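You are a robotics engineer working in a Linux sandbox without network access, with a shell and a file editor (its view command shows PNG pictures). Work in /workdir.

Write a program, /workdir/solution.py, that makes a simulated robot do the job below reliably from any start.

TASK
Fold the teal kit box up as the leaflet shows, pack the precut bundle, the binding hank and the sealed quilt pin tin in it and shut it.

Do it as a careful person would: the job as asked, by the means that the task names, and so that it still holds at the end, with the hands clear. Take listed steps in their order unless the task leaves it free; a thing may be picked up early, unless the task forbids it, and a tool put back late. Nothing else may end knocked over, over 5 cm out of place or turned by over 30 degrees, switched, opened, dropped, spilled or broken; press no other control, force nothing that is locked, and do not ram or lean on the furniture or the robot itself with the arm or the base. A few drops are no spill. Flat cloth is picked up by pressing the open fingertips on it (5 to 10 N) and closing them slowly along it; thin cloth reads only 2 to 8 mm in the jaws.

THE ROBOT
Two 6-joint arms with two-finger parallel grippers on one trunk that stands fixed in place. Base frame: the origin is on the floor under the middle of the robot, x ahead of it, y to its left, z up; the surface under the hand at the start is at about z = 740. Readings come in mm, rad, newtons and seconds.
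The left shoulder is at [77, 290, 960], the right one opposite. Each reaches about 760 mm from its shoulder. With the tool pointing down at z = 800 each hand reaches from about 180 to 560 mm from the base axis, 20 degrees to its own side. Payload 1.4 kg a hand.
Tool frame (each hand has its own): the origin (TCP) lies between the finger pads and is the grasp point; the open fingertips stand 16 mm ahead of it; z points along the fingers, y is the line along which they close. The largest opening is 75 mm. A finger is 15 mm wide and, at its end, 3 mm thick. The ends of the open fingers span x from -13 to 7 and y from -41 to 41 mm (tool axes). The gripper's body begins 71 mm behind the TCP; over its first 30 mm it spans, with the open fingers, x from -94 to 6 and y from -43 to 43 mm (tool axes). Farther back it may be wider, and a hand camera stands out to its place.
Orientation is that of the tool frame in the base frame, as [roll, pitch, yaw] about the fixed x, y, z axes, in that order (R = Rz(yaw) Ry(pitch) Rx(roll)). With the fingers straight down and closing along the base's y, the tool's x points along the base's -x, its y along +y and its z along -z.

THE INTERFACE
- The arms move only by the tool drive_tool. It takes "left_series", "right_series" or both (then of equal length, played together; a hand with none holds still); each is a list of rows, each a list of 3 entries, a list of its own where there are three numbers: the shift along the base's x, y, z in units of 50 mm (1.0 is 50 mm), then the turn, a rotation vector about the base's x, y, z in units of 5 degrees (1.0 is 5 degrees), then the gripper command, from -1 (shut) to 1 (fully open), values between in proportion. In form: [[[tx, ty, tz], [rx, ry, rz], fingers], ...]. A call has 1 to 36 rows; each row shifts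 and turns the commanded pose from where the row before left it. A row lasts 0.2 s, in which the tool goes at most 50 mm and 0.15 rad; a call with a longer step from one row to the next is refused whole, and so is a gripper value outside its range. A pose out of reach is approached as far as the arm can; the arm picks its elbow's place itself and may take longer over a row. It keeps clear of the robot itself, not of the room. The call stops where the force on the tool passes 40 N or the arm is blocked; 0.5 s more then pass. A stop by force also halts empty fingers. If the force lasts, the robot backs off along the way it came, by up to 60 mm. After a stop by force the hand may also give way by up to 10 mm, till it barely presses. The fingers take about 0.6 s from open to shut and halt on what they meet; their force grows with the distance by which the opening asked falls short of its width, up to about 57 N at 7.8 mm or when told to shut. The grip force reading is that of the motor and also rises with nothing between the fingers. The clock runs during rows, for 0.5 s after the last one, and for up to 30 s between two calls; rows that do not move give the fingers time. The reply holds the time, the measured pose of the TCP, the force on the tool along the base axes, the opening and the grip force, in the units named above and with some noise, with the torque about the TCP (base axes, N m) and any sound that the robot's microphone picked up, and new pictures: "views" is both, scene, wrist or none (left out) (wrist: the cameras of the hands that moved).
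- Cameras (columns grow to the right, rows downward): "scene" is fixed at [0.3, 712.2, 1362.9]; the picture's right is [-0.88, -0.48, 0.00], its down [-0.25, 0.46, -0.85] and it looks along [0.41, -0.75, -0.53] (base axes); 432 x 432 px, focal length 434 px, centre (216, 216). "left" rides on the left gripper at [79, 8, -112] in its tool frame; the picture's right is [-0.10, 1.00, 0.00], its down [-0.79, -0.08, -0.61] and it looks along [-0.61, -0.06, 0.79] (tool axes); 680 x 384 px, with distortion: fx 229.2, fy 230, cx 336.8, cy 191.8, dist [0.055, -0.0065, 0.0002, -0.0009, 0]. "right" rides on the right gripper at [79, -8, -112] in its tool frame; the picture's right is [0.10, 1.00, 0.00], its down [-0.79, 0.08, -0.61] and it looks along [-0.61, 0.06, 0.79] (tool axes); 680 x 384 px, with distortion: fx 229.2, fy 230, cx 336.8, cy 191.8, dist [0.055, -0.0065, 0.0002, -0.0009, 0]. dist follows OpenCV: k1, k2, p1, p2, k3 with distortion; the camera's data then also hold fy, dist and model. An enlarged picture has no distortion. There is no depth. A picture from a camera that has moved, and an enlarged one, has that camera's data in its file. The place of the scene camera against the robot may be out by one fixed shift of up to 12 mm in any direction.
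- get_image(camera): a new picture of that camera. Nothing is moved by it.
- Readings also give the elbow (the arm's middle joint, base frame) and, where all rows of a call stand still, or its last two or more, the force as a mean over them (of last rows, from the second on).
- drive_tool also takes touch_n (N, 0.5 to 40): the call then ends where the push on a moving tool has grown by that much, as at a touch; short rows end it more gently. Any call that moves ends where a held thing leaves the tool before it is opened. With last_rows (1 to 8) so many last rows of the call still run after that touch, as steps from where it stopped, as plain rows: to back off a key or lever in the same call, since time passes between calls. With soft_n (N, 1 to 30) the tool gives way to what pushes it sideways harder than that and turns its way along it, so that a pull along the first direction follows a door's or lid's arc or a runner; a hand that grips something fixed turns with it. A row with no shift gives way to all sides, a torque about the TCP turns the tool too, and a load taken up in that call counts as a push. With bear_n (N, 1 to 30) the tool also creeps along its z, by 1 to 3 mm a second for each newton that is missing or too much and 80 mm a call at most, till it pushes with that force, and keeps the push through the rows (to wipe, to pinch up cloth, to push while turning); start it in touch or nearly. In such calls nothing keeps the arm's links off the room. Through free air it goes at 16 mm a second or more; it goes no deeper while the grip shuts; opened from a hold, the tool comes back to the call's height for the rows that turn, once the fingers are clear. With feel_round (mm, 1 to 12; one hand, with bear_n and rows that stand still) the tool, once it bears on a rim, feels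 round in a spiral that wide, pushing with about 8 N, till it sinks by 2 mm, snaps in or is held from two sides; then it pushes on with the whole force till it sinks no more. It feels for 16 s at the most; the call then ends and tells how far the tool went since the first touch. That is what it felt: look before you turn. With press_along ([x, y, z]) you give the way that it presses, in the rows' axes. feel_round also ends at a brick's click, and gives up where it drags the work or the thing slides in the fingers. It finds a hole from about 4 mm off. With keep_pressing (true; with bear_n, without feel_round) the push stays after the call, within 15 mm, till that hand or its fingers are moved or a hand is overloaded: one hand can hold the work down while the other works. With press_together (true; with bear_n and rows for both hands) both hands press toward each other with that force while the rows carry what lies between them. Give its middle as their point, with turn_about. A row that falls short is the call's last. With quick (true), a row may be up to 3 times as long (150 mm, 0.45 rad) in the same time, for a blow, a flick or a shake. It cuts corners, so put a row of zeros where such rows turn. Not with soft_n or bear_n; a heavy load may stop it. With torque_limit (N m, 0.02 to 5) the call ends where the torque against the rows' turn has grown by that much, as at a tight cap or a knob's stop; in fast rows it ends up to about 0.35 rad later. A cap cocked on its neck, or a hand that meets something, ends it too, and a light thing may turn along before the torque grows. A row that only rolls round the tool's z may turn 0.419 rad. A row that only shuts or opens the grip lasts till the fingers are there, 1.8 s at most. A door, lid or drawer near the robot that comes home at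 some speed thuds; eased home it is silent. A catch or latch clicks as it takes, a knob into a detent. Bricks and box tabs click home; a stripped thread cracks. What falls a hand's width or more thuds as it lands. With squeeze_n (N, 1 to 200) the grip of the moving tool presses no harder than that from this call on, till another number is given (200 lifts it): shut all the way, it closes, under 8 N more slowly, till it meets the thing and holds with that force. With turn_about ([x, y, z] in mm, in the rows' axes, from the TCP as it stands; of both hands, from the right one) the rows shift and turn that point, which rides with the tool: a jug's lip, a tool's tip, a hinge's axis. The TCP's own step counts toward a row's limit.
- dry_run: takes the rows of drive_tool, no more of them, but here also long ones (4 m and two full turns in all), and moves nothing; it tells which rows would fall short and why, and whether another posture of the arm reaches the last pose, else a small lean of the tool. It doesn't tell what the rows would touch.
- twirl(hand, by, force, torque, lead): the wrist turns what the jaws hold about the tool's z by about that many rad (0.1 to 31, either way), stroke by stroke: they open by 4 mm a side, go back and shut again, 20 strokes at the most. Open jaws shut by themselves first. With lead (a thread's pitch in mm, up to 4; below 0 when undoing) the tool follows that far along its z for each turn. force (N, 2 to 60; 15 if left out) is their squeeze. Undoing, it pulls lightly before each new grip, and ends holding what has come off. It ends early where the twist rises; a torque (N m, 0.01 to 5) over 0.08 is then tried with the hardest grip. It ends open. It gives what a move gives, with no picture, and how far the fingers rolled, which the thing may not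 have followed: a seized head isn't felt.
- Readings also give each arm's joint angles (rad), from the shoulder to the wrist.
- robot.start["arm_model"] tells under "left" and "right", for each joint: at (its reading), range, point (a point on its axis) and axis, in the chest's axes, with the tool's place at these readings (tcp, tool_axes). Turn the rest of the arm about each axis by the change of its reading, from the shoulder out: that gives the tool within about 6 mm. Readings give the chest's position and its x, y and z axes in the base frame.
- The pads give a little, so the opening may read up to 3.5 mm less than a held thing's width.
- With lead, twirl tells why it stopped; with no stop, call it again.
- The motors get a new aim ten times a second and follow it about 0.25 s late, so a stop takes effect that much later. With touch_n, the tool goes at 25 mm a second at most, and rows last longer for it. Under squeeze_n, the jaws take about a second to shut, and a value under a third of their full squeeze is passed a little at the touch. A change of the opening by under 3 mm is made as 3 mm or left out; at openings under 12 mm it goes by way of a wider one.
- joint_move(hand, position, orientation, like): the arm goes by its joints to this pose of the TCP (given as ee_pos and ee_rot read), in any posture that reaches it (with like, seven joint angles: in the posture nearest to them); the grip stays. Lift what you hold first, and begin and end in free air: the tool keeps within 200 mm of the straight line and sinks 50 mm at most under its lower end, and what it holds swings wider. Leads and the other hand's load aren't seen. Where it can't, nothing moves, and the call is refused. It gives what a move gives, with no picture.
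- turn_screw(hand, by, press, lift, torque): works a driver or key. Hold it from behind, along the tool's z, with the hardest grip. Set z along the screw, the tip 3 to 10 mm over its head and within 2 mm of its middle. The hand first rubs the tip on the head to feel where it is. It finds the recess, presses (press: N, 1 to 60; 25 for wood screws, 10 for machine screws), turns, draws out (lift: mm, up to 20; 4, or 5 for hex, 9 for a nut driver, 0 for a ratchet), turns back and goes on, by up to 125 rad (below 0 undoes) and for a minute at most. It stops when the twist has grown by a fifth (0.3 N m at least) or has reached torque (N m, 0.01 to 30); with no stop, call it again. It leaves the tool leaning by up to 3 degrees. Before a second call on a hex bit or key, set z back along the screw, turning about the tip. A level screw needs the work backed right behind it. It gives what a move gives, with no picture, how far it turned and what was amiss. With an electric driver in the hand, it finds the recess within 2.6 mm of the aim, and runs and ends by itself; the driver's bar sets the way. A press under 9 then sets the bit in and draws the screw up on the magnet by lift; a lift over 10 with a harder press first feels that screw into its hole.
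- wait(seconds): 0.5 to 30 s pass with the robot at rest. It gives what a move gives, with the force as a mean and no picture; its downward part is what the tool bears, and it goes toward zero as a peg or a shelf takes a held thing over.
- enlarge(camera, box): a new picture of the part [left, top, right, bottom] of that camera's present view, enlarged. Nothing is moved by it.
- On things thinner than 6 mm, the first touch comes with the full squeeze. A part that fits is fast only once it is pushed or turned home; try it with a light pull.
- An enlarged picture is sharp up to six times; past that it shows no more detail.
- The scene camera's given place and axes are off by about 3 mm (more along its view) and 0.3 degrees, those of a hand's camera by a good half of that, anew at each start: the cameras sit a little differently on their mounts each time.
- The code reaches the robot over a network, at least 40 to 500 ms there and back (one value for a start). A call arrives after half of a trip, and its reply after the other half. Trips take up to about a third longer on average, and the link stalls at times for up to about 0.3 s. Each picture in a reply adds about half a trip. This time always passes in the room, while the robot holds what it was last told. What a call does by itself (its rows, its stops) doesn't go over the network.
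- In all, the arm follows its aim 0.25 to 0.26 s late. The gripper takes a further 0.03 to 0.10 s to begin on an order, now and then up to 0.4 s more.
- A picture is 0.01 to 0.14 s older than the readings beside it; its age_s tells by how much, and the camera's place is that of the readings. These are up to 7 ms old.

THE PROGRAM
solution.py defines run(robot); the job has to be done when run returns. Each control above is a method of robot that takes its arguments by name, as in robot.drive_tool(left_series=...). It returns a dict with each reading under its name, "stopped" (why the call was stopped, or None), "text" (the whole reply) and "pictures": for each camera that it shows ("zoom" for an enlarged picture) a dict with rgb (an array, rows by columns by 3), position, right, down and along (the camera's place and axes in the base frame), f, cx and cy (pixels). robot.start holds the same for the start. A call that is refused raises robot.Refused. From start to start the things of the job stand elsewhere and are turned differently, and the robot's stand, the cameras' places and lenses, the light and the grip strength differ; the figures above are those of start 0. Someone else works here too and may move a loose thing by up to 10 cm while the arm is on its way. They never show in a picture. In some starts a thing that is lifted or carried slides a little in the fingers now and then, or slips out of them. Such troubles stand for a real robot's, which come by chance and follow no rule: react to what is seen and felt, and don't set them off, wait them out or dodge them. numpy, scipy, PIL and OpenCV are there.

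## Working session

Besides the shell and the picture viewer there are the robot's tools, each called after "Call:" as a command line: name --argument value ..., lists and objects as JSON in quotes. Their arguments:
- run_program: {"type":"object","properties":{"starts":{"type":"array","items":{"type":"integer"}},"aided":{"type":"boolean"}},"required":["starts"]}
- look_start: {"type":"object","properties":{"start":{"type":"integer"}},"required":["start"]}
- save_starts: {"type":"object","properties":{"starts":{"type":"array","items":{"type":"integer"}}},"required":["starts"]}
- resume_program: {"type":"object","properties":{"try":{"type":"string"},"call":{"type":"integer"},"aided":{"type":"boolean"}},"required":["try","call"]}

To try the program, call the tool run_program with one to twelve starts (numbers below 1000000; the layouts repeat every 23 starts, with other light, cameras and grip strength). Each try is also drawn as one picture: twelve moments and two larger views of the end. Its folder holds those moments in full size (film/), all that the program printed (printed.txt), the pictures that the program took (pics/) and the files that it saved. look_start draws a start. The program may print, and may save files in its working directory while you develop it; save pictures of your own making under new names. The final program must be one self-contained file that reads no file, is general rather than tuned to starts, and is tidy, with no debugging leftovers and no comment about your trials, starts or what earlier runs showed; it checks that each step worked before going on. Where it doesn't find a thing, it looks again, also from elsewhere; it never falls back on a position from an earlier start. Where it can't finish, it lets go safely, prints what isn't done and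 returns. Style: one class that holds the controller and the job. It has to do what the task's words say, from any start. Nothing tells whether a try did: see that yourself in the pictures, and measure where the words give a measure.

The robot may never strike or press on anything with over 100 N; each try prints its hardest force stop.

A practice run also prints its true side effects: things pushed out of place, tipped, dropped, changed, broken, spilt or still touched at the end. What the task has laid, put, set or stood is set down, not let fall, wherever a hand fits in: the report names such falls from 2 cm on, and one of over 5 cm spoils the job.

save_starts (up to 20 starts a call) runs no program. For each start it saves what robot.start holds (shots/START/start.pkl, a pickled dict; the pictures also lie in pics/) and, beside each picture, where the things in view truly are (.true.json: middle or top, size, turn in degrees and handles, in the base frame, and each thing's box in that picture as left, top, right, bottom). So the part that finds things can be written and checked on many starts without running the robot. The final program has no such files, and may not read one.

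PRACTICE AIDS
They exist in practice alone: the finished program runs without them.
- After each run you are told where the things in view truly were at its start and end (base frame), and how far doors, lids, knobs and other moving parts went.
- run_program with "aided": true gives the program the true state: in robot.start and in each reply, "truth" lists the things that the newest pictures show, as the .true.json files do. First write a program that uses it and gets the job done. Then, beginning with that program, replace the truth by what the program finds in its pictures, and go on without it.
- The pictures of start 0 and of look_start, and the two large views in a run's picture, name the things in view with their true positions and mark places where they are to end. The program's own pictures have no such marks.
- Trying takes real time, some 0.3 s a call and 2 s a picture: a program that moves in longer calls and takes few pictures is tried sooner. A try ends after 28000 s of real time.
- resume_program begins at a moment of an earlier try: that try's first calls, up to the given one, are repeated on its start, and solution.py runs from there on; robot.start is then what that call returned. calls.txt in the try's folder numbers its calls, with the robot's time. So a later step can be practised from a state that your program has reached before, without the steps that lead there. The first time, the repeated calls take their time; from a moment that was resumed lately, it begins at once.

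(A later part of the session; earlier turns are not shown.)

Call:
run_program --starts '[5,13,14,17,9,0,21,2]' --aided true

```text
start 5: the program ran to its end; ended at 211 s after 99 calls; force stops 0; side effects: none; picture: runs/080_start5/film.png
truly, at the start (base frame, mm): teal kit box middle [494.0, -114.0, 741.0], turned 47.0 degrees; precut bundle middle [437.0, -497.0, 749.0], turned -69.0 degrees; teal kit box inside top [491.0, -111.0, 743.0], turned 47.0 degrees; binding hank middle [392.0, 183.0, 748.0], turned -110.0 degrees; sealed quilt pin tin middle [553.0, -367.0, 748.0], turned 127.0 degrees; teal kit box left lid wing middle [291.0, -75.0, 741.0], turned to 0.0 degrees (shut 90.0, open 0.0); teal kit box tuck flap middle [305.0, 60.0, 741.0], turned to -0.0 degrees (shut 90.0, open 0.0); teal kit box lid middle [366.0, 4.0, 741.0], turned to -0.0 degrees (shut 90.0, open 0.0); teal kit box left back ear middle [348.0, -144.0, 741.0], turned to 0.0 degrees (shut 90.0, open 0.0); teal kit box back wall middle [429.0, -54.0, 741.0], turned to -0.0 degrees (shut 90.0, open 0.0); teal kit box right lid wing middle [438.0, 85.0, 741.0], turned to 0.0 degrees (shut 90.0, open 0.0); teal kit box left outer wall middle [407.0, -208.0, 741.0], turned to -0.0 degrees (shut 90.0, open 0.0); teal kit box left wall top middle [385.0, -232.0, 741.0], turned to 0.0 degrees (shut 90.0, open 0.0); teal kit box left inner wall middle [364.0, -255.0, 741.0], turned to 0.0 degrees (shut 90.0, open 0.0); teal kit box right back ear middle [512.0, 34.0, 741.0], turned to 0.0 degrees (shut 90.0, open 0.0); folded t-shirt middle [430.0, -695.0, 771.0], turned -89.0 degrees
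truly, at the end (base frame, mm): teal kit box middle [494.0, -114.0, 741.0], turned 47.0 degrees; precut bundle middle [437.0, -497.0, 749.0], turned -69.0 degrees; teal kit box inside top [491.0, -111.0, 743.0], turned 47.0 degrees; binding hank middle [392.0, 183.0, 748.0], turned -110.0 degrees; sealed quilt pin tin middle [553.0, -367.0, 748.0], turned 127.0 degrees; teal kit box left inner wall middle [364.0, -255.0, 741.0], turned to 0.0 degrees (shut 90.0, open 0.0); teal kit box left wall top middle [385.0, -232.0, 741.0], turned to 0.0 degrees (shut 90.0, open 0.0); teal kit box left front ear middle [476.0, -262.0, 741.0], turned to -0.0 degrees (shut 90.0, open 0.0); teal kit box left outer wall middle [407.0, -208.0, 741.0], turned to -0.0 degrees (shut 90.0, open 0.0); teal kit box left back ear middle [348.0, -144.0, 741.0], turned to 0.0 degrees (shut 90.0, open 0.0); teal kit box left lid wing middle [291.0, -75.0, 741.0], turned to 0.0 degrees (shut 90.0, open 0.0); teal kit box front wall middle [558.0, -174.0, 741.0], turned to 0.0 degrees (shut 90.0, open 0.0); folded t-shirt middle [430.0, -695.0, 771.0], turned -89.0 degrees; folded t-shirt middle [433.0, -691.0, 750.0], turned -91.0 degrees; teal kit box right lid wing middle [438.0, 85.0, 741.0], turned to 0.0 degrees (shut 90.0, open 0.0); teal kit box tuck flap middle [305.0, 60.0, 741.0], turned to -0.0 degrees (shut 90.0, open 0.0)
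truly, parts that move: teal kit box left lid wing turns from 90 (shut) to 0 (open) degrees: 0 at the start, 0 to 0 on the way, 0 at the end; teal kit box tuck flap turns from 90 (shut) to 0 (open) degrees: -0 at the start, -0 to -0 on the way, -0 at the end; teal kit box lid turns from 90 (shut) to 0 (open) degrees: -0 at the start, -0 to -0 on the way, -0 at the end; teal kit box left back ear turns from 90 (shut) to 0 (open) degrees: 0 at the start, 0 to 0 on the way, 0 at the end; teal kit box back wall turns from 90 (shut) to 0 (open) degrees: -0 at the start, -0 to -0 on the way, -0 at the end; teal kit box right lid wing turns from 90 (shut) to 0 (open) degrees: 0 at the start, 0 to 0 on the way, 0 at the end; teal kit box left outer wall turns from 90 (shut) to 0 (open) degrees: -0 at the start, -0 to -0 on the way, -0 at the end; teal kit box left wall top turns from 90 (shut) to 0 (open) degrees: 0 at the start, 0 to 0 on the way, 0 at the end
While trying to find the things to pack: the binding hank is not to be seen.
While trying to find the things to pack: the binding hank is not to be seen.
While trying to find the things to pack: the binding hank is not to be seen.
fttp@73 fttp@91

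start 13: the program ran to its end; ended at 1079 s after 584 calls; force stops 0; side effects: none; picture: runs/080_start13/film.png
truly, at the start (base frame, mm): teal kit box middle [494.0, 54.0, 741.0], turned -36.0 degrees; precut bundle middle [598.0, -246.0, 749.0], turned -160.0 degrees; teal kit box inside top [496.0, 58.0, 743.0], turned -36.0 degrees; binding hank middle [461.0, 381.0, 748.0], turned 121.0 degrees; sealed quilt pin tin middle [472.0, -220.0, 748.0], turned -107.0 degrees; teal kit box left inner wall middle [340.0, 168.0, 741.0], turned to 0.0 degrees (shut 90.0, open 0.0); teal kit box left wall top middle [365.0, 149.0, 741.0], turned to 0.0 degrees (shut 90.0, open 0.0); teal kit box left front ear middle [345.0, 56.0, 741.0], turned to -0.0 degrees (shut 90.0, open 0.0); teal kit box left outer wall middle [391.0, 130.0, 741.0], turned to -0.0 degrees (shut 90.0, open 0.0); folded t-shirt middle [480.0, -495.0, 771.0], turned -89.0 degrees; folded t-shirt middle [483.0, -490.0, 750.0], turned -91.0 degrees; teal kit box left back ear middle [448.0, 196.0, 741.0], turned to 0.0 degrees (shut 90.0, open 0.0); teal kit box front wall middle [442.0, -16.0, 741.0], turned to 0.0 degrees (shut 90.0, open 0.0); teal kit box back wall middle [546.0, 125.0, 741.0], turned to -0.0 degrees (shut 90.0, open 0.0); teal kit box left lid wing middle [511.0, 260.0, 741.0], turned to 0.0 degrees (shut 90.0, open 0.0); teal kit box lid middle [597.0, 195.0, 741.0], turned to -0.0 degrees (shut 90.0, open 0.0)
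truly, at the end (base frame, mm): teal kit box middle [450.0, -3.0, 741.0], turned -89.0 degrees; precut bundle middle [456.0, -38.0, 752.0], turned -92.0 degrees; teal kit box inside top [454.0, -3.0, 743.0], turned -89.0 degrees; binding hank middle [461.0, 381.0, 748.0], turned 121.0 degrees; sealed quilt pin tin middle [525.0, -331.0, 748.0], turned 160.0 degrees; folded t-shirt middle [486.0, -496.0, 771.0], turned -89.0 degrees; folded t-shirt middle [489.0, -492.0, 750.0], turned -91.0 degrees; teal kit box left wall top middle [449.0, 93.0, 800.0], turned to 87.7 degrees (shut 90.0, open 0.0); teal kit box left lid wing middle [518.0, 107.0, 857.0], turned to -1.3 degrees (shut 90.0, open 0.0); teal kit box left outer wall middle [449.0, 96.0, 771.0], turned to 89.5 degrees (shut 90.0, open 0.0); teal kit box left inner wall middle [449.0, 89.0, 771.0], turned to 91.6 degrees (shut 90.0, open 0.0); teal kit box right outer wall middle [452.0, -101.0, 771.0], turned to 89.5 degrees (shut 90.0, open 0.0); teal kit box right wall top middle [452.0, -98.0, 800.0], turned to 88.1 degrees (shut 90.0, open 0.0); teal kit box right inner wall middle [452.0, -94.0, 771.0], turned to 91.2 degrees (shut 90.0, open 0.0); teal kit box right back ear middle [485.0, -97.0, 769.0], turned to 89.5 degrees (shut 90.0, open 0.0); teal kit box right lid wing middle [521.0, -110.0, 857.0], turned to -0.9 degrees (shut 90.0, open 0.0)
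truly, parts that move: teal kit box left inner wall turns from 90 (shut) to 0 (open) degrees: 0 at the start, 0 to 109.4 on the way, 91.6 at the end; teal kit box left wall top turns from 90 (shut) to 0 (open) degrees: 0 at the start, 0 to 99.4 on the way, 87.7 at the end; teal kit box left front ear turns from 90 (shut) to 0 (open) degrees: -0 at the start, -27.9 to 160.9 on the way, 89.5 at the end; teal kit box left outer wall turns from 90 (shut) to 0 (open) degrees: -0 at the start, -1.2 to 90.5 on the way, 89.5 at the end; teal kit box left back ear turns from 90 (shut) to 0 (open) degrees: 0 at the start, -76.6 to 172 on the way, 89.5 at the end; teal kit box front wall turns from 90 (shut) to 0 (open) degrees: 0 at the start, -2.2 to 146.7 on the way, 90.6 at the end; teal kit box back wall turns from 90 (shut) to 0 (open) degrees: -0 at the start, -0.6 to 160.7 on the way, 89.4 at the end; teal kit box left lid wing turns from 90 (shut) to 0 (open) degrees: 0 at the start, -1.5 to 5.3 on the way, -1.3 at the end
While trying to pack the binding hank: the binding hank is no longer where it was.
While trying to pack the binding hank: the binding hank is no longer where it was.
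While trying to pack the binding hank: the binding hank is no longer where it was.
pbh@562 pbh@578

start 14: the program ran to its end; ended at 1320 s after 784 calls; force stops 0; side effects: none; picture: runs/080_start14/film.png
truly, at the start (base frame, mm): teal kit box middle [500.0, 75.0, 741.0], turned 89.0 degrees; precut bundle middle [365.0, -275.0, 749.0], turned 124.0 degrees; teal kit box inside top [496.0, 76.0, 743.0], turned 89.0 degrees; binding hank middle [410.0, 415.0, 748.0], turned -68.0 degrees; sealed quilt pin tin middle [606.0, -156.0, 748.0], turned 17.0 degrees; teal kit box right lid wing middle [327.0, 188.0, 741.0], turned to 0.0 degrees (shut 90.0, open 0.0); teal kit box right back ear middle [416.0, 199.0, 741.0], turned to 0.0 degrees (shut 90.0, open 0.0); teal kit box left lid wing middle [322.0, -28.0, 741.0], turned to 0.0 degrees (shut 90.0, open 0.0); teal kit box lid middle [326.0, 80.0, 741.0], turned to -0.0 degrees (shut 90.0, open 0.0); teal kit box left back ear middle [410.0, -43.0, 741.0], turned to 0.0 degrees (shut 90.0, open 0.0); teal kit box back wall middle [412.0, 78.0, 741.0], turned to -0.0 degrees (shut 90.0, open 0.0); teal kit box tuck flap middle [243.0, 82.0, 741.0], turned to -0.0 degrees (shut 90.0, open 0.0); teal kit box right outer wall middle [503.0, 203.0, 741.0], turned to -0.0 degrees (shut 90.0, open 0.0); teal kit box right wall top middle [504.0, 235.0, 741.0], turned to 0.0 degrees (shut 90.0, open 0.0); teal kit box right inner wall middle [505.0, 267.0, 741.0], turned to 0.0 degrees (shut 90.0, open 0.0); teal kit box left inner wall middle [495.0, -116.0, 741.0], turned to 0.0 degrees (shut 90.0, open 0.0)
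truly, at the end (base frame, mm): teal kit box left wall top middle [450.0, 84.0, 800.0], turned to 88.5 degrees (shut 90.0, open 0.0); teal kit box right wall top middle [461.0, -106.0, 800.0], turned to 80.8 degrees (shut 90.0, open 0.0); teal kit box left outer wall middle [449.0, 87.0, 771.0], turned to 89.5 degrees (shut 90.0, open 0.0); teal kit box left inner wall middle [450.0, 80.0, 771.0], turned to 90.8 degrees (shut 90.0, open 0.0); teal kit box left lid wing middle [450.0, 75.0, 776.0], turned to 92.2 degrees (shut 90.0, open 0.0); teal kit box right outer wall middle [461.0, -109.0, 771.0], turned to 89.6 degrees (shut 90.0, open 0.0); teal kit box right inner wall middle [460.0, -102.0, 772.0], turned to 98.4 degrees (shut 90.0, open 0.0); teal kit box right lid wing middle [460.0, -97.0, 776.0], turned to 92.4 degrees (shut 90.0, open 0.0); folded t-shirt middle [430.0, -545.0, 771.0], turned -89.0 degrees; folded t-shirt middle [433.0, -540.0, 750.0], turned -91.0 degrees; teal kit box front wall middle [396.0, -14.0, 770.0], turned to 89.1 degrees (shut 90.0, open 0.0); teal kit box tuck flap middle [399.0, -14.0, 770.0], turned to 88.7 degrees (shut 90.0, open 0.0); teal kit box lid middle [455.0, -11.0, 797.0], turned to 90.9 degrees (shut 90.0, open 0.0); teal kit box back wall middle [513.0, -8.0, 771.0], turned to 91.3 degrees (shut 90.0, open 0.0)
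truly, parts that move: teal kit box right lid wing turns from 90 (shut) to 0 (open) degrees: 0 at the start, -2.9 to 172 on the way, 92.4 at the end; teal kit box right back ear turns from 90 (shut) to 0 (open) degrees: 0 at the start, -74.6 to 172 on the way, 89.5 at the end; teal kit box left lid wing turns from 90 (shut) to 0 (open) degrees: 0 at the start, -1.5 to 172 on the way, 92.2 at the end; teal kit box lid turns from 90 (shut) to 0 (open) degrees: -0 at the start, -58.7 to 91 on the way, 90.9 at the end; teal kit box left back ear turns from 90 (shut) to 0 (open) degrees: 0 at the start, -74.6 to 172 on the way, 89.5 at the end; teal kit box back wall turns from 90 (shut) to 0 (open) degrees: -0 at the start, -0.8 to 160.1 on the way, 91.3 at the end; teal kit box tuck flap turns from 90 (shut) to 0 (open) degrees: -0 at the start, -9.1 to 140.6 on the way, 88.7 at the end; teal kit box right outer wall turns from 90 (shut) to 0 (open) degrees: -0 at the start, -0 to 90.5 on the way, 89.6 at the end
While trying to start the front and the back wall: the lid is not between the fingers.
The box is folded, packed and shut.
ft@717 sl@733

start 17: the program ran to its end; ended at 1395 s after 787 calls; force stops 0; side effects: none; picture: runs/080_start17/film.png
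truly, at the start (base frame, mm): teal kit box middle [351.0, 81.0, 741.0], turned -112.0 degrees; precut bundle middle [540.0, -211.0, 749.0], turned -17.0 degrees; teal kit box inside top [354.0, 79.0, 743.0], turned -112.0 degrees; binding hank middle [369.0, 431.0, 748.0], turned 140.0 degrees; sealed quilt pin tin middle [334.0, -304.0, 748.0], turned -49.0 degrees; teal kit box right inner wall middle [280.0, -97.0, 741.0], turned to 0.0 degrees (shut 90.0, open 0.0); teal kit box right wall top middle [291.0, -68.0, 741.0], turned to 0.0 degrees (shut 90.0, open 0.0); teal kit box right outer wall middle [303.0, -38.0, 741.0], turned to -0.0 degrees (shut 90.0, open 0.0); teal kit box right back ear middle [386.0, -64.0, 741.0], turned to 0.0 degrees (shut 90.0, open 0.0); teal kit box front wall middle [269.0, 113.0, 741.0], turned to 0.0 degrees (shut 90.0, open 0.0); teal kit box left front ear middle [315.0, 225.0, 741.0], turned to -0.0 degrees (shut 90.0, open 0.0); teal kit box right front ear middle [225.0, 0.0, 741.0], turned to -0.0 degrees (shut 90.0, open 0.0); teal kit box left outer wall middle [398.0, 199.0, 741.0], turned to -0.0 degrees (shut 90.0, open 0.0); teal kit box right lid wing middle [474.0, -85.0, 741.0], turned to 0.0 degrees (shut 90.0, open 0.0); teal kit box left wall top middle [410.0, 229.0, 741.0], turned to 0.0 degrees (shut 90.0, open 0.0); teal kit box back wall middle [433.0, 48.0, 741.0], turned to -0.0 degrees (shut 90.0, open 0.0)
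truly, at the end (base frame, mm): folded t-shirt middle [380.0, -495.0, 771.0], turned -89.0 degrees; folded t-shirt middle [383.0, -491.0, 750.0], turned -91.0 degrees; teal kit box left wall top middle [451.0, 104.0, 800.0], turned to 80.2 degrees (shut 90.0, open 0.0); teal kit box right wall top middle [459.0, -87.0, 800.0], turned to 78.2 degrees (shut 90.0, open 0.0); teal kit box left outer wall middle [451.0, 107.0, 771.0], turned to 89.6 degrees (shut 90.0, open 0.0); teal kit box left lid wing middle [448.0, 94.0, 784.0], turned to 93.0 degrees (shut 90.0, open 0.0); teal kit box left inner wall middle [451.0, 100.0, 772.0], turned to 99.0 degrees (shut 90.0, open 0.0); teal kit box right outer wall middle [459.0, -90.0, 771.0], turned to 89.6 degrees (shut 90.0, open 0.0); teal kit box right lid wing middle [456.0, -78.0, 784.0], turned to 92.6 degrees (shut 90.0, open 0.0); teal kit box right inner wall middle [459.0, -83.0, 772.0], turned to 101.0 degrees (shut 90.0, open 0.0); teal kit box tuck flap middle [398.0, 6.0, 786.0], turned to 95.5 degrees (shut 90.0, open 0.0); teal kit box lid middle [455.0, 9.0, 805.0], turned to 82.8 degrees (shut 90.0, open 0.0); teal kit box front wall middle [395.0, 6.0, 770.0], turned to 87.8 degrees (shut 90.0, open 0.0); teal kit box back wall middle [513.0, 11.0, 771.0], turned to 91.3 degrees (shut 90.0, open 0.0)
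truly, parts that move: teal kit box right inner wall turns from 90 (shut) to 0 (open) degrees: 0 at the start, 0 to 110.2 on the way, 101 at the end; teal kit box right wall top turns from 90 (shut) to 0 (open) degrees: 0 at the start, 0 to 89.7 on the way, 78.2 at the end; teal kit box right outer wall turns from 90 (shut) to 0 (open) degrees: -0 at the start, -0 to 90.6 on the way, 89.6 at the end; teal kit box right back ear turns from 90 (shut) to 0 (open) degrees: 0 at the start, -76.7 to 172 on the way, 89.5 at the end; teal kit box front wall turns from 90 (shut) to 0 (open) degrees: 0 at the start, -2.9 to 146 on the way, 87.8 at the end; teal kit box left front ear turns from 90 (shut) to 0 (open) degrees: -0 at the start, -24.9 to 161.2 on the way, 89.5 at the end; teal kit box right front ear turns from 90 (shut) to 0 (open) degrees: -0 at the start, -24.9 to 171.5 on the way, 89.5 at the end; teal kit box left outer wall turns from 90 (shut) to 0 (open) degrees: -0 at the start, -1.7 to 90.5 on the way, 89.6 at the end
While trying to pack the pin tin: the pin tin is no longer where it was.
The box is folded, packed and shut.
ft@714 sl@735

start 9: the program ran to its end; ended at 1455 s after 761 calls; force stops 0; side effects: none; picture: runs/080_start9/film.png
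truly, at the start (base frame, mm): teal kit box middle [433.0, 20.0, 741.0], turned -77.0 degrees; precut bundle middle [584.0, -229.0, 749.0], turned 41.0 degrees; teal kit box inside top [437.0, 21.0, 743.0], turned -77.0 degrees; binding hank middle [368.0, 390.0, 748.0], turned 42.0 degrees; sealed quilt pin tin middle [329.0, -187.0, 748.0], turned -178.0 degrees; teal kit box left wall top middle [396.0, 175.0, 741.0], turned to 0.0 degrees (shut 90.0, open 0.0); teal kit box right front ear middle [377.0, -118.0, 741.0], turned to -0.0 degrees (shut 90.0, open 0.0); teal kit box left outer wall middle [403.0, 144.0, 741.0], turned to -0.0 degrees (shut 90.0, open 0.0); teal kit box left inner wall middle [388.0, 206.0, 741.0], turned to 0.0 degrees (shut 90.0, open 0.0); teal kit box left front ear middle [320.0, 117.0, 741.0], turned to -0.0 degrees (shut 90.0, open 0.0); teal kit box right wall top middle [470.0, -136.0, 741.0], turned to 0.0 degrees (shut 90.0, open 0.0); teal kit box right inner wall middle [477.0, -167.0, 741.0], turned to 0.0 degrees (shut 90.0, open 0.0); teal kit box right outer wall middle [462.0, -104.0, 741.0], turned to -0.0 degrees (shut 90.0, open 0.0); teal kit box left back ear middle [489.0, 158.0, 741.0], turned to 0.0 degrees (shut 90.0, open 0.0); teal kit box front wall middle [347.0, -1.0, 741.0], turned to 0.0 degrees (shut 90.0, open 0.0); teal kit box back wall middle [519.0, 40.0, 741.0], turned to -0.0 degrees (shut 90.0, open 0.0)
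truly, at the end (base frame, mm): teal kit box middle [452.0, 2.0, 741.0], turned -88.0 degrees; teal kit box left wall top middle [448.0, 97.0, 800.0], turned to 88.6 degrees (shut 90.0, open 0.0); teal kit box right wall top middle [456.0, -94.0, 800.0], turned to 87.1 degrees (shut 90.0, open 0.0); teal kit box left outer wall middle [448.0, 100.0, 771.0], turned to 89.5 degrees (shut 90.0, open 0.0); teal kit box right outer wall middle [456.0, -97.0, 771.0], turned to 89.5 degrees (shut 90.0, open 0.0); teal kit box left lid wing middle [448.0, 87.0, 776.0], turned to 95.2 degrees (shut 90.0, open 0.0); teal kit box right inner wall middle [456.0, -90.0, 771.0], turned to 92.2 degrees (shut 90.0, open 0.0); teal kit box right lid wing middle [455.0, -84.0, 776.0], turned to 94.9 degrees (shut 90.0, open 0.0); folded t-shirt middle [430.0, -545.0, 771.0], turned -89.0 degrees; folded t-shirt middle [433.0, -541.0, 750.0], turned -91.0 degrees; teal kit box front wall middle [393.0, -1.0, 770.0], turned to 89.1 degrees (shut 90.0, open 0.0); teal kit box tuck flap middle [396.0, -1.0, 769.0], turned to 88.6 degrees (shut 90.0, open 0.0); teal kit box lid middle [452.0, 2.0, 797.0], turned to 91.0 degrees (shut 90.0, open 0.0); teal kit box back wall middle [510.0, 4.0, 771.0], turned to 91.3 degrees (shut 90.0, open 0.0)
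truly, parts that move: teal kit box left wall top turns from 90 (shut) to 0 (open) degrees: 0 at the start, -0.1 to 99.4 on the way, 88.6 at the end; teal kit box right front ear turns from 90 (shut) to 0 (open) degrees: -0 at the start, -32.2 to 162.9 on the way, 89.5 at the end; teal kit box left outer wall turns from 90 (shut) to 0 (open) degrees: -0 at the start, -1.6 to 90.5 on the way, 89.5 at the end; teal kit box left inner wall turns from 90 (shut) to 0 (open) degrees: 0 at the start, 0 to 109.1 on the way, 90.7 at the end; teal kit box left front ear turns from 90 (shut) to 0 (open) degrees: -0 at the start, -32.2 to 161.5 on the way, 89.5 at the end; teal kit box right wall top turns from 90 (shut) to 0 (open) degrees: 0 at the start, 0 to 88.4 on the way, 87.1 at the end; teal kit box right inner wall turns from 90 (shut) to 0 (open) degrees: 0 at the start, 0 to 109.5 on the way, 92.2 at the end; teal kit box right outer wall turns from 90 (shut) to 0 (open) degrees: -0 at the start, -0.3 to 90.5 on the way, 89.5 at the end
While trying to put the pin tin aside: a move was cut short (stopped in row 4 (right hand): the held thing lef
The box is folded, packed and shut.
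ft@693 sl@709

start 0: the program ran to its end; ended at 1279 s after 616 calls; force stops 0; side effects: none; picture: runs/080_start0/film.png
truly, at the start (base frame, mm): teal kit box middle [469.0, -41.0, 741.0], turned -78.0 degrees; precut bundle middle [696.0, -241.0, 749.0], turned 114.0 degrees; teal kit box inside top [473.0, -40.0, 743.0], turned -78.0 degrees; binding hank middle [536.0, 334.0, 748.0], turned -50.0 degrees; sealed quilt pin tin middle [349.0, -256.0, 748.0], turned 41.0 degrees; teal kit box right front ear middle [409.0, -178.0, 741.0], turned to -0.0 degrees (shut 90.0, open 0.0); teal kit box left front ear middle [358.0, 59.0, 741.0], turned to -0.0 degrees (shut 90.0, open 0.0); teal kit box front wall middle [383.0, -59.0, 741.0], turned to 0.0 degrees (shut 90.0, open 0.0); teal kit box left inner wall middle [428.0, 146.0, 741.0], turned to 0.0 degrees (shut 90.0, open 0.0); teal kit box left wall top middle [435.0, 115.0, 741.0], turned to 0.0 degrees (shut 90.0, open 0.0); teal kit box left outer wall middle [442.0, 84.0, 741.0], turned to -0.0 degrees (shut 90.0, open 0.0); teal kit box right outer wall middle [495.0, -166.0, 741.0], turned to -0.0 degrees (shut 90.0, open 0.0); teal kit box right wall top middle [502.0, -197.0, 741.0], turned to 0.0 degrees (shut 90.0, open 0.0); teal kit box right inner wall middle [509.0, -228.0, 741.0], turned to 0.0 degrees (shut 90.0, open 0.0); teal kit box left back ear middle [528.0, 96.0, 741.0], turned to 0.0 degrees (shut 90.0, open 0.0); teal kit box right back ear middle [579.0, -141.0, 741.0], turned to 0.0 degrees (shut 90.0, open 0.0)
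truly, at the end (base frame, mm): teal kit box middle [450.0, 18.0, 741.0], turned -91.0 degrees; precut bundle middle [452.0, -20.0, 752.0], turned 85.0 degrees; teal kit box inside top [454.0, 18.0, 743.0], turned -91.0 degrees; binding hank middle [454.0, 59.0, 751.0], turned -91.0 degrees; sealed quilt pin tin middle [462.0, -15.0, 769.0], turned 140.0 degrees; folded t-shirt middle [480.0, -595.0, 771.0], turned -89.0 degrees; folded t-shirt middle [483.0, -591.0, 750.0], turned -91.0 degrees; teal kit box left wall top middle [452.0, 113.0, 800.0], turned to 82.9 degrees (shut 90.0, open 0.0); teal kit box left lid wing middle [522.0, 124.0, 857.0], turned to -1.3 degrees (shut 90.0, open 0.0); teal kit box left outer wall middle [452.0, 116.0, 771.0], turned to 89.6 degrees (shut 90.0, open 0.0); teal kit box right lid wing middle [517.0, -92.0, 857.0], turned to -0.7 degrees (shut 90.0, open 0.0); teal kit box right wall top middle [448.0, -78.0, 800.0], turned to 90.0 degrees (shut 90.0, open 0.0); teal kit box left inner wall middle [452.0, 109.0, 772.0], turned to 96.4 degrees (shut 90.0, open 0.0); teal kit box right outer wall middle [448.0, -81.0, 771.0], turned to 89.5 degrees (shut 90.0, open 0.0); teal kit box left back ear middle [485.0, 112.0, 769.0], turned to 89.5 degrees (shut 90.0, open 0.0); teal kit box right inner wall middle [448.0, -74.0, 771.0], turned to 89.2 degrees (shut 90.0, open 0.0)
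truly, parts that move: teal kit box right front ear turns from 90 (shut) to 0 (open) degrees: -0 at the start, -42.6 to 161.6 on the way, 89.5 at the end; teal kit box left front ear turns from 90 (shut) to 0 (open) degrees: -0 at the start, -46.2 to 171.6 on the way, 89.5 at the end; teal kit box front wall turns from 90 (shut) to 0 (open) degrees: 0 at the start, -2.2 to 151.5 on the way, 90.1 at the end; teal kit box left inner wall turns from 90 (shut) to 0 (open) degrees: 0 at the start, 0 to 109.4 on the way, 96.4 at the end; teal kit box left wall top turns from 90 (shut) to 0 (open) degrees: 0 at the start, 0 to 99.2 on the way, 82.9 at the end; teal kit box left outer wall turns from 90 (shut) to 0 (open) degrees: -0 at the start, -1.3 to 90.5 on the way, 89.6 at the end; teal kit box right outer wall turns from 90 (shut) to 0 (open) degrees: -0 at the start, -0 to 90.5 on the way, 89.5 at the end; teal kit box right wall top turns from 90 (shut) to 0 (open) degrees: 0 at the start, 0 to 90.2 on the way, 90 at the end
While trying to pack the pin tin: the pin tin is not in the box.
While trying to pack the pin tin: the pin tin is not to be seen.
While trying to pack the pin tin: the pin tin is not to be seen.
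ppt@579 ppt@603

start 21: the program ran to its end; ended at 214 s after 99 calls; force stops 0; side effects: none; picture: runs/080_start21/film.png
truly, at the start (base frame, mm): teal kit box middle [434.0, -104.0, 741.0], turned -74.0 degrees; precut bundle middle [433.0, -404.0, 749.0], turned -16.0 degrees; teal kit box inside top [438.0, -103.0, 743.0], turned -74.0 degrees; binding hank middle [558.0, 278.0, 748.0], turned 111.0 degrees; sealed quilt pin tin middle [650.0, -379.0, 748.0], turned 25.0 degrees; teal kit box left front ear middle [317.0, -12.0, 741.0], turned to -0.0 degrees (shut 90.0, open 0.0); teal kit box left wall top middle [390.0, 50.0, 741.0], turned to 0.0 degrees (shut 90.0, open 0.0); teal kit box left inner wall middle [381.0, 80.0, 741.0], turned to 0.0 degrees (shut 90.0, open 0.0); teal kit box left outer wall middle [399.0, 18.0, 741.0], turned to -0.0 degrees (shut 90.0, open 0.0); teal kit box front wall middle [350.0, -128.0, 741.0], turned to 0.0 degrees (shut 90.0, open 0.0); teal kit box right front ear middle [384.0, -244.0, 741.0], turned to -0.0 degrees (shut 90.0, open 0.0); teal kit box left back ear middle [484.0, 36.0, 741.0], turned to 0.0 degrees (shut 90.0, open 0.0); teal kit box right outer wall middle [470.0, -227.0, 741.0], turned to -0.0 degrees (shut 90.0, open 0.0); teal kit box right wall top middle [479.0, -258.0, 741.0], turned to 0.0 degrees (shut 90.0, open 0.0); teal kit box right inner wall middle [487.0, -288.0, 741.0], turned to 0.0 degrees (shut 90.0, open 0.0); teal kit box back wall middle [519.0, -80.0, 741.0], turned to -0.0 degrees (shut 90.0, open 0.0)
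truly, at the end (base frame, mm): teal kit box middle [434.0, -104.0, 741.0], turned -74.0 degrees; precut bundle middle [433.0, -404.0, 749.0], turned -16.0 degrees; teal kit box inside top [438.0, -103.0, 743.0], turned -74.0 degrees; binding hank middle [558.0, 278.0, 748.0], turned 111.0 degrees; sealed quilt pin tin middle [650.0, -379.0, 748.0], turned 25.0 degrees; teal kit box right front ear middle [384.0, -244.0, 741.0], turned to -0.0 degrees (shut 90.0, open 0.0); teal kit box right inner wall middle [487.0, -288.0, 741.0], turned to 0.0 degrees (shut 90.0, open 0.0); teal kit box right wall top middle [479.0, -258.0, 741.0], turned to 0.0 degrees (shut 90.0, open 0.0); teal kit box right outer wall middle [470.0, -227.0, 741.0], turned to -0.0 degrees (shut 90.0, open 0.0); teal kit box front wall middle [350.0, -128.0, 741.0], turned to 0.0 degrees (shut 90.0, open 0.0); folded t-shirt middle [430.0, -645.0, 771.0], turned -89.0 degrees; folded t-shirt middle [433.0, -641.0, 750.0], turned -91.0 degrees; teal kit box right back ear middle [551.0, -196.0, 741.0], turned to 0.0 degrees (shut 90.0, open 0.0); teal kit box left inner wall middle [381.0, 80.0, 741.0], turned to 0.0 degrees (shut 90.0, open 0.0); teal kit box left wall top middle [390.0, 50.0, 741.0], turned to 0.0 degrees (shut 90.0, open 0.0); teal kit box back wall middle [519.0, -80.0, 741.0], turned to -0.0 degrees (shut 90.0, open 0.0)
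truly, parts that move: teal kit box left front ear turns from 90 (shut) to 0 (open) degrees: -0 at the start, -0 to -0 on the way, -0 at the end; teal kit box left wall top turns from 90 (shut) to 0 (open) degrees: 0 at the start, 0 to 0 on the way, 0 at the end; teal kit box left inner wall turns from 90 (shut) to 0 (open) degrees: 0 at the start, 0 to 0 on the way, 0 at the end; teal kit box left outer wall turns from 90 (shut) to 0 (open) degrees: -0 at the start, -0 to -0 on the way, -0 at the end; teal kit box front wall turns from 90 (shut) to 0 (open) degrees: 0 at the start, 0 to 0 on the way, 0 at the end; teal kit box right front ear turns from 90 (shut) to 0 (open) degrees: -0 at the start, -0 to -0 on the way, -0 at the end; teal kit box left back ear turns from 90 (shut) to 0 (open) degrees: 0 at the start, 0 to 0 on the way, 0 at the end; teal kit box right outer wall turns from 90 (shut) to 0 (open) degrees: -0 at the start, -0 to -0 on the way, -0 at the end
While trying to find the things to pack: the pin tin is not to be seen.
While trying to find the things to pack: the pin tin is not to be seen.
While trying to find the things to pack: the pin tin is not to be seen.
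fttp@73 fttp@91

start 2: the program ran to its end; ended at 315 s after 129 calls; force stops 0; side effects: none; picture: runs/080_start2/film.png
truly, at the start (base frame, mm): teal kit box middle [470.0, -6.0, 741.0], turned 171.0 degrees; precut bundle middle [428.0, -388.0, 749.0], turned -169.0 degrees; teal kit box inside top [470.0, -10.0, 743.0], turned 171.0 degrees; binding hank middle [381.0, 271.0, 748.0], turned 124.0 degrees; sealed quilt pin tin middle [564.0, -302.0, 748.0], turned -106.0 degrees; teal kit box right lid wing middle [336.0, -163.0, 741.0], turned to 0.0 degrees (shut 90.0, open 0.0); teal kit box right front ear middle [364.0, 98.0, 741.0], turned to -0.0 degrees (shut 90.0, open 0.0); teal kit box right wall top middle [312.0, 19.0, 741.0], turned to 0.0 degrees (shut 90.0, open 0.0); teal kit box right outer wall middle [344.0, 14.0, 741.0], turned to -0.0 degrees (shut 90.0, open 0.0); teal kit box right inner wall middle [281.0, 24.0, 741.0], turned to 0.0 degrees (shut 90.0, open 0.0); teal kit box lid middle [443.0, -179.0, 741.0], turned to -0.0 degrees (shut 90.0, open 0.0); teal kit box tuck flap middle [430.0, -260.0, 741.0], turned to -0.0 degrees (shut 90.0, open 0.0); teal kit box right back ear middle [337.0, -73.0, 741.0], turned to 0.0 degrees (shut 90.0, open 0.0); teal kit box back wall middle [456.0, -94.0, 741.0], turned to -0.0 degrees (shut 90.0, open 0.0); teal kit box front wall middle [484.0, 80.0, 741.0], turned to 0.0 degrees (shut 90.0, open 0.0); teal kit box left lid wing middle [550.0, -197.0, 741.0], turned to 0.0 degrees (shut 90.0, open 0.0)
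truly, at the end (base frame, mm): teal kit box middle [470.0, -6.0, 741.0], turned 171.0 degrees; precut bundle middle [428.0, -388.0, 749.0], turned -169.0 degrees; teal kit box inside top [470.0, -10.0, 743.0], turned 171.0 degrees; binding hank middle [358.0, 334.0, 748.0], turned 97.0 degrees; sealed quilt pin tin middle [564.0, -302.0, 748.0], turned -106.0 degrees; teal kit box left lid wing middle [550.0, -197.0, 741.0], turned to 0.0 degrees (shut 90.0, open 0.0); teal kit box tuck flap middle [430.0, -260.0, 741.0], turned to -0.0 degrees (shut 90.0, open 0.0); teal kit box lid middle [443.0, -179.0, 741.0], turned to -0.0 degrees (shut 90.0, open 0.0); teal kit box left back ear middle [576.0, -111.0, 741.0], turned to 0.0 degrees (shut 90.0, open 0.0); teal kit box back wall middle [456.0, -94.0, 741.0], turned to -0.0 degrees (shut 90.0, open 0.0); leaflet middle [770.0, -137.0, 873.0], turned -99.0 degrees; teal kit box right lid wing middle [336.0, -163.0, 741.0], turned to 0.0 degrees (shut 90.0, open 0.0); teal kit box left outer wall middle [596.0, -27.0, 741.0], turned to -0.0 degrees (shut 90.0, open 0.0); teal kit box left wall top middle [628.0, -32.0, 741.0], turned to 0.0 degrees (shut 90.0, open 0.0); teal kit box left inner wall middle [660.0, -37.0, 741.0], turned to 0.0 degrees (shut 90.0, open 0.0); teal kit box right front ear middle [364.0, 98.0, 741.0], turned to -0.0 degrees (shut 90.0, open 0.0)
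truly, parts that move: teal kit box right lid wing turns from 90 (shut) to 0 (open) degrees: 0 at the start, 0 to 0 on the way, 0 at the end; teal kit box right front ear turns from 90 (shut) to 0 (open) degrees: -0 at the start, -0 to -0 on the way, -0 at the end; teal kit box right wall top turns from 90 (shut) to 0 (open) degrees: 0 at the start, 0 to 0 on the way, 0 at the end; teal kit box right outer wall turns from 90 (shut) to 0 (open) degrees: -0 at the start, -0 to -0 on the way, -0 at the end; teal kit box right inner wall turns from 90 (shut) to 0 (open) degrees: 0 at the start, 0 to 0 on the way, 0 at the end; teal kit box lid turns from 90 (shut) to 0 (open) degrees: -0 at the start, -0 to -0 on the way, -0 at the end; teal kit box tuck flap turns from 90 (shut) to 0 (open) degrees: -0 at the start, -0 to -0 on the way, -0 at the end; teal kit box right back ear turns from 90 (shut) to 0 (open) degrees: 0 at the start, 0 to 0 on the way, 0 at the end
While trying to find the things to pack: the pin tin is not to be seen.
While trying to put the pin tin aside: the pin tin is no longer where it was.
While trying to put the pin tin aside: the pin tin is no longer where it was.
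ppta@104 ppta@122
```

```bash
cd /workdir
cp -r src src_080; for s in 5 21 2 13 0 17 14 9; do echo "## $s"; grep -A1 '^  item' runs/080_start$s/log.txt | grep -v '^--' | grep 'item\|off' | sed 's/  */ /g;s/precut //;s/binding //;s/pin //;s/\.0//g;s/ item //' | tr '\n' ' ' | sed 's/ off/ →/g' | cut -c1-900; echo; done
```

```text
## 5
bundle [0.68, 434, -498, 21]  → [-3. -1.] 0 p31 hank [0.49, 394, 182, 156] bundle [0.67, 434, -498, 21]  → [-3. -1.] 0 p37 hank [0.5, 394, 182, 156] bundle [0.69, 434, -498, 21]  → [-3. -1.] 0 p43 hank [0.48, 394, 182, 156] 

## 21
bundle [0.75, 426, -406, 75]  → [-7. -2.] 1 p31 hank [0.51, 350, -738, 171]  → [ -208. -1016.] -30 p31 tin [0.35, 642, -378, 0] bundle [0.75, 426, -406, 75]  → [-7. -2.] 1 p37 hank [0.51, 350, -738, 171]  → [ -208. -1016.] -30 p37 tin [0.36, 642, -378, 0] bundle [0.75, 426, -406, 75]  → [-7. -2.] 1 p43 hank [0.51, 354, -738, 171]  → [ -204. -1016.] -30 p43 tin [0.37, 642, -378, 0] 

## 2
bundle [0.8, 426, -390, 102]  → [-2. -2.] 1 p31 hank [0.67, 378, 270, 33]  → [-3. -1.] -1 p31 tin [0.49, 558, -302, 0] bundle [0.79, 426, -390, 102]  → [-2. -2.] 1 p37 hank [0.66, 382, 270, 33]  → [ 1. -1.] -1 p37 tin [0.52, 566, -302, 0]  → [2. 0.] 16 p37 hank [0.65, 378, 268, 33]  → [-3. -3.] -1 p38 hank [0.76, 384, 268, 33]  → [ 3. -3.] -1 p39 tin [0.6, 562, -304, 0]  → [-2. -2.] 16 p42 tin [0.5, 568, -310, 0] tin [0.61, 562, -304, 0]  → [-2. -2.] 16 p46 tin [0.49, 568, -310, 0] 

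## 13
bundle [0.52, 590, -246, 111]  → [-8. 0.] 1 p31 hank [0.61, 410, -430, 0]  → [ -51. -811.] -31 p31 tin [0.75, 470, -222, 0]  → [-2. -2.] 17 p31 bundle [0.71, 596, -248, 111]  → [-2. -2.] 1 p32 bundle [0.78, 596, -242, 111]  → [-2. 4.] 1 p33 tin [0.82, 470, -222, 0]  → [-2. -2.] 17 p36 tin [0.84, 470, -220, 0]  → [-2. 0.] 17 p37 bundle [0.75, 607, -270, 3]  → [-4. 0.] 1 p110 bundle [0.78, 605, -270, 3]  → [-6. 0.] 1 p111 bundle [0.84, 456.51, -39.74, 177]  → [ 0.5 -1.7] -1 p114 hank [0.65, 392, -428, 9]  → [ -69. -809.] -22 p116 hank [0.55, 420, -430, 66]  → [ -41. -811.] 35 p117 hank [0.58, 402, -428, 0]  → [ -59. -809.] -31 p120 hank [0.57, 422, -440, 75]  → [ -39. -821.] 44 p121 hank [0.62, 408, -430, 0]  → [ -53. -811.] -31 p124 hank [0.56, 422, -440, 75]  → [ -39. -821.] 44 p125 

## 0
bundle [0.64, 694, -234, 24]  → [-2. 7.] 0 p31 hank [0.59, 546, 326, 39]  → [10. -8.] -1 p31 tin [0.58, 358, -262, 0]  → [ 9. -6.] 49 p31 tin [0.57, 360, -264, 0]  → [11. -8.] 49 p32 tin [0.6, 366, -266, 0]  → [ 17. -10.] 49 p33 bundle [0.76, 710, -248, 24]  → [14. -7.] 0 p96 bundle [0.76, 706, -248, 24]  → [10. -7.] 0 p97 bundle [0.82, 680, -255, 6]  → [ 9. -8.] 1 p100 bundle [0.78, 680, -255, 3]  → [ 9. -8.] -2 p101 bundle [0.82, 464.27, -28.42, 177]  → [11.3 -8.4] 1 p104 hank [0.69, 546, 324, 39]  → [ 10. -10.] -1 p107 hank [0.74, 552, 328, 39]  → [16. -6.] -1 p108 hank [0.56, 466.28, 49.34, 0]  → [12.3 -9.7] 1 p111 tin [0.68, 399, -343, 0]  → [ 7. -6.] 27 p114 tin [0.57, 403, -351, 0]  → [ 11. -14.] 27 p115 tin [0.46, 475.78, -17.62, 0] tin [0.45, 475.78, -19.62, 0] tin [0.37, 477.78, -17.62, 0] tin [0.49, 485.78, -23.62, 0] tin [0.27, 494, -14, 0] tin [0.45, 483.78, -13.62, 0] tin [

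## 17
bundle [0.62, 530, -214, 75]  → [-10. -3.] 2 p31 hank [0.61, 374, 430, 51]  → [ 5. -1.] 1 p31 tin [0.81, 330, -306, 0]  → [-4. -2.] -41 p31 bundle [0.68, 536, -214, 72]  → [-4. -3.] -1 p32 bundle [0.77, 536, -216, 72]  → [-4. -5.] -1 p33 tin [0.82, 328, -304, 0]  → [-6. 0.] -41 p36 tin [0.64, 336, -312, 0]  → [ 2. -8.] -41 p37 bundle [0.79, 566, -287, 3]  → [-4. -3.] 0 p112 bundle [0.78, 566, -287, 3]  → [-4. -3.] 0 p113 bundle [0.81, 467.38, -392, 0]  → [ 0.4 -3. ] -1 p116 hank [0.65, 370, 428, 51]  → [ 1. -3.] 1 p119 hank [0.73, 376, 434, 51]  → [7. 3.] 1 p120 hank [0.57, 465.78, 39.38, 0]  → [ 1.8 -3.6] 0 p123 tin [0.85, 454, -347, 0]  → [-3. -2.] 86 p126 tin [0.34, 450, -343, 0] tin [0.82, 450, -347, 0]  → [-7. -2.] 86 p130 tin [0.55, 452, -343, 0]  → [-5. 2.] 86 p131 tin [0.57, 479.92, -32.39, 0]  → [ 6.9 -0.4] 72 p134 

## 14
bundle [0.78, 366, -266, 36]  → [1. 9.] 2 p31 hank [0.59, 406, 430, 24]  → [-4. 15.] 2 p31 tin [0.56, 606, -142, 0]  → [ 0. 14.] 73 p31 bundle [0.76, 366, -264, 33]  → [ 1. 11.] -1 p32 bundle [0.79, 366, -264, 36]  → [ 1. 11.] 2 p33 tin [0.87, 606, -142, 0]  → [ 0. 14.] 73 p36 tin [0.71, 616, -144, 0]  → [10. 12.] 73 p37 bundle [0.76, 358, -345, 174]  → [ 1. 12.] 2 p120 bundle [0.78, 358, -345, 174]  → [ 1. 12.] 2 p121 bundle [0.84, 461.55, -27.76, 0]  → [-0.5 13.2] 3 p124 hank [0.71, 400, 428, 24]  → [-10. 13.] 2 p126 hank [0.75, 408, 430, 21]  → [-2. 15.] -1 p127 hank [0.66, 464.69, 50.38, 0]  → [ 0.7 10.4] 3 p130 tin [0.83, 671, -210, 0]  → [ 1. 14.] 49 p133 tin [0.67, 677, -214, 0]  → [ 7. 10.] 49 p134 tin [0.52, 472.23, -20.13, 0]  → [ 4.2 14.9] 20 p137 

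## 9
bundle [0.56, 582, -230, 132]  → [-2. -1.] 1 p31 hank [0.61, 374, 390, 132]  → [6. 0.] 0 p31 tin [0.86, 334, -190, 0]  → [ 5. -3.] 88 p31 bundle [0.73, 588, -230, 132]  → [ 4. -1.] 1 p32 bundle [0.79, 588, -228, 132]  → [4. 1.] 1 p33 tin [0.88, 334, -190, 0]  → [ 5. -3.] 88 p36 tin [0.74, 334, -184, 0]  → [5. 3.] 88 p37 tin [0.89, 350, -186, 0]  → [ 6. -2.] -64 p41 tin [0.8, 350, -180, 0]  → [6. 4.] -64 p42 bundle [0.79, 613, -270, 3]  → [ 6. -1.] 0 p111 bundle [0.79, 615, -270, 3]  → [ 8. -1.] 0 p112 bundle [0.8, 458.44, -35.94, 0]  → [ 7.4 -1.9] -1 p115 hank [0.65, 372, 388, 132]  → [ 4. -2.] 0 p118 hank [0.76, 374, 384, 132]  → [ 6. -6.] 0 p119 hank [0.67, 460.18, 38.57, 0]  → [ 9.2 -3.4] 2 p122 tin [0.89, 360, -345, 0]  → [ 8. -1.] 35 p125 tin [0.75, 362, -351, 0]  → [10. -7.] 35 p126 tin [0.51, 464.54, -31.27, 0]  → [ 8.5 -1.3] -30 p129 
```

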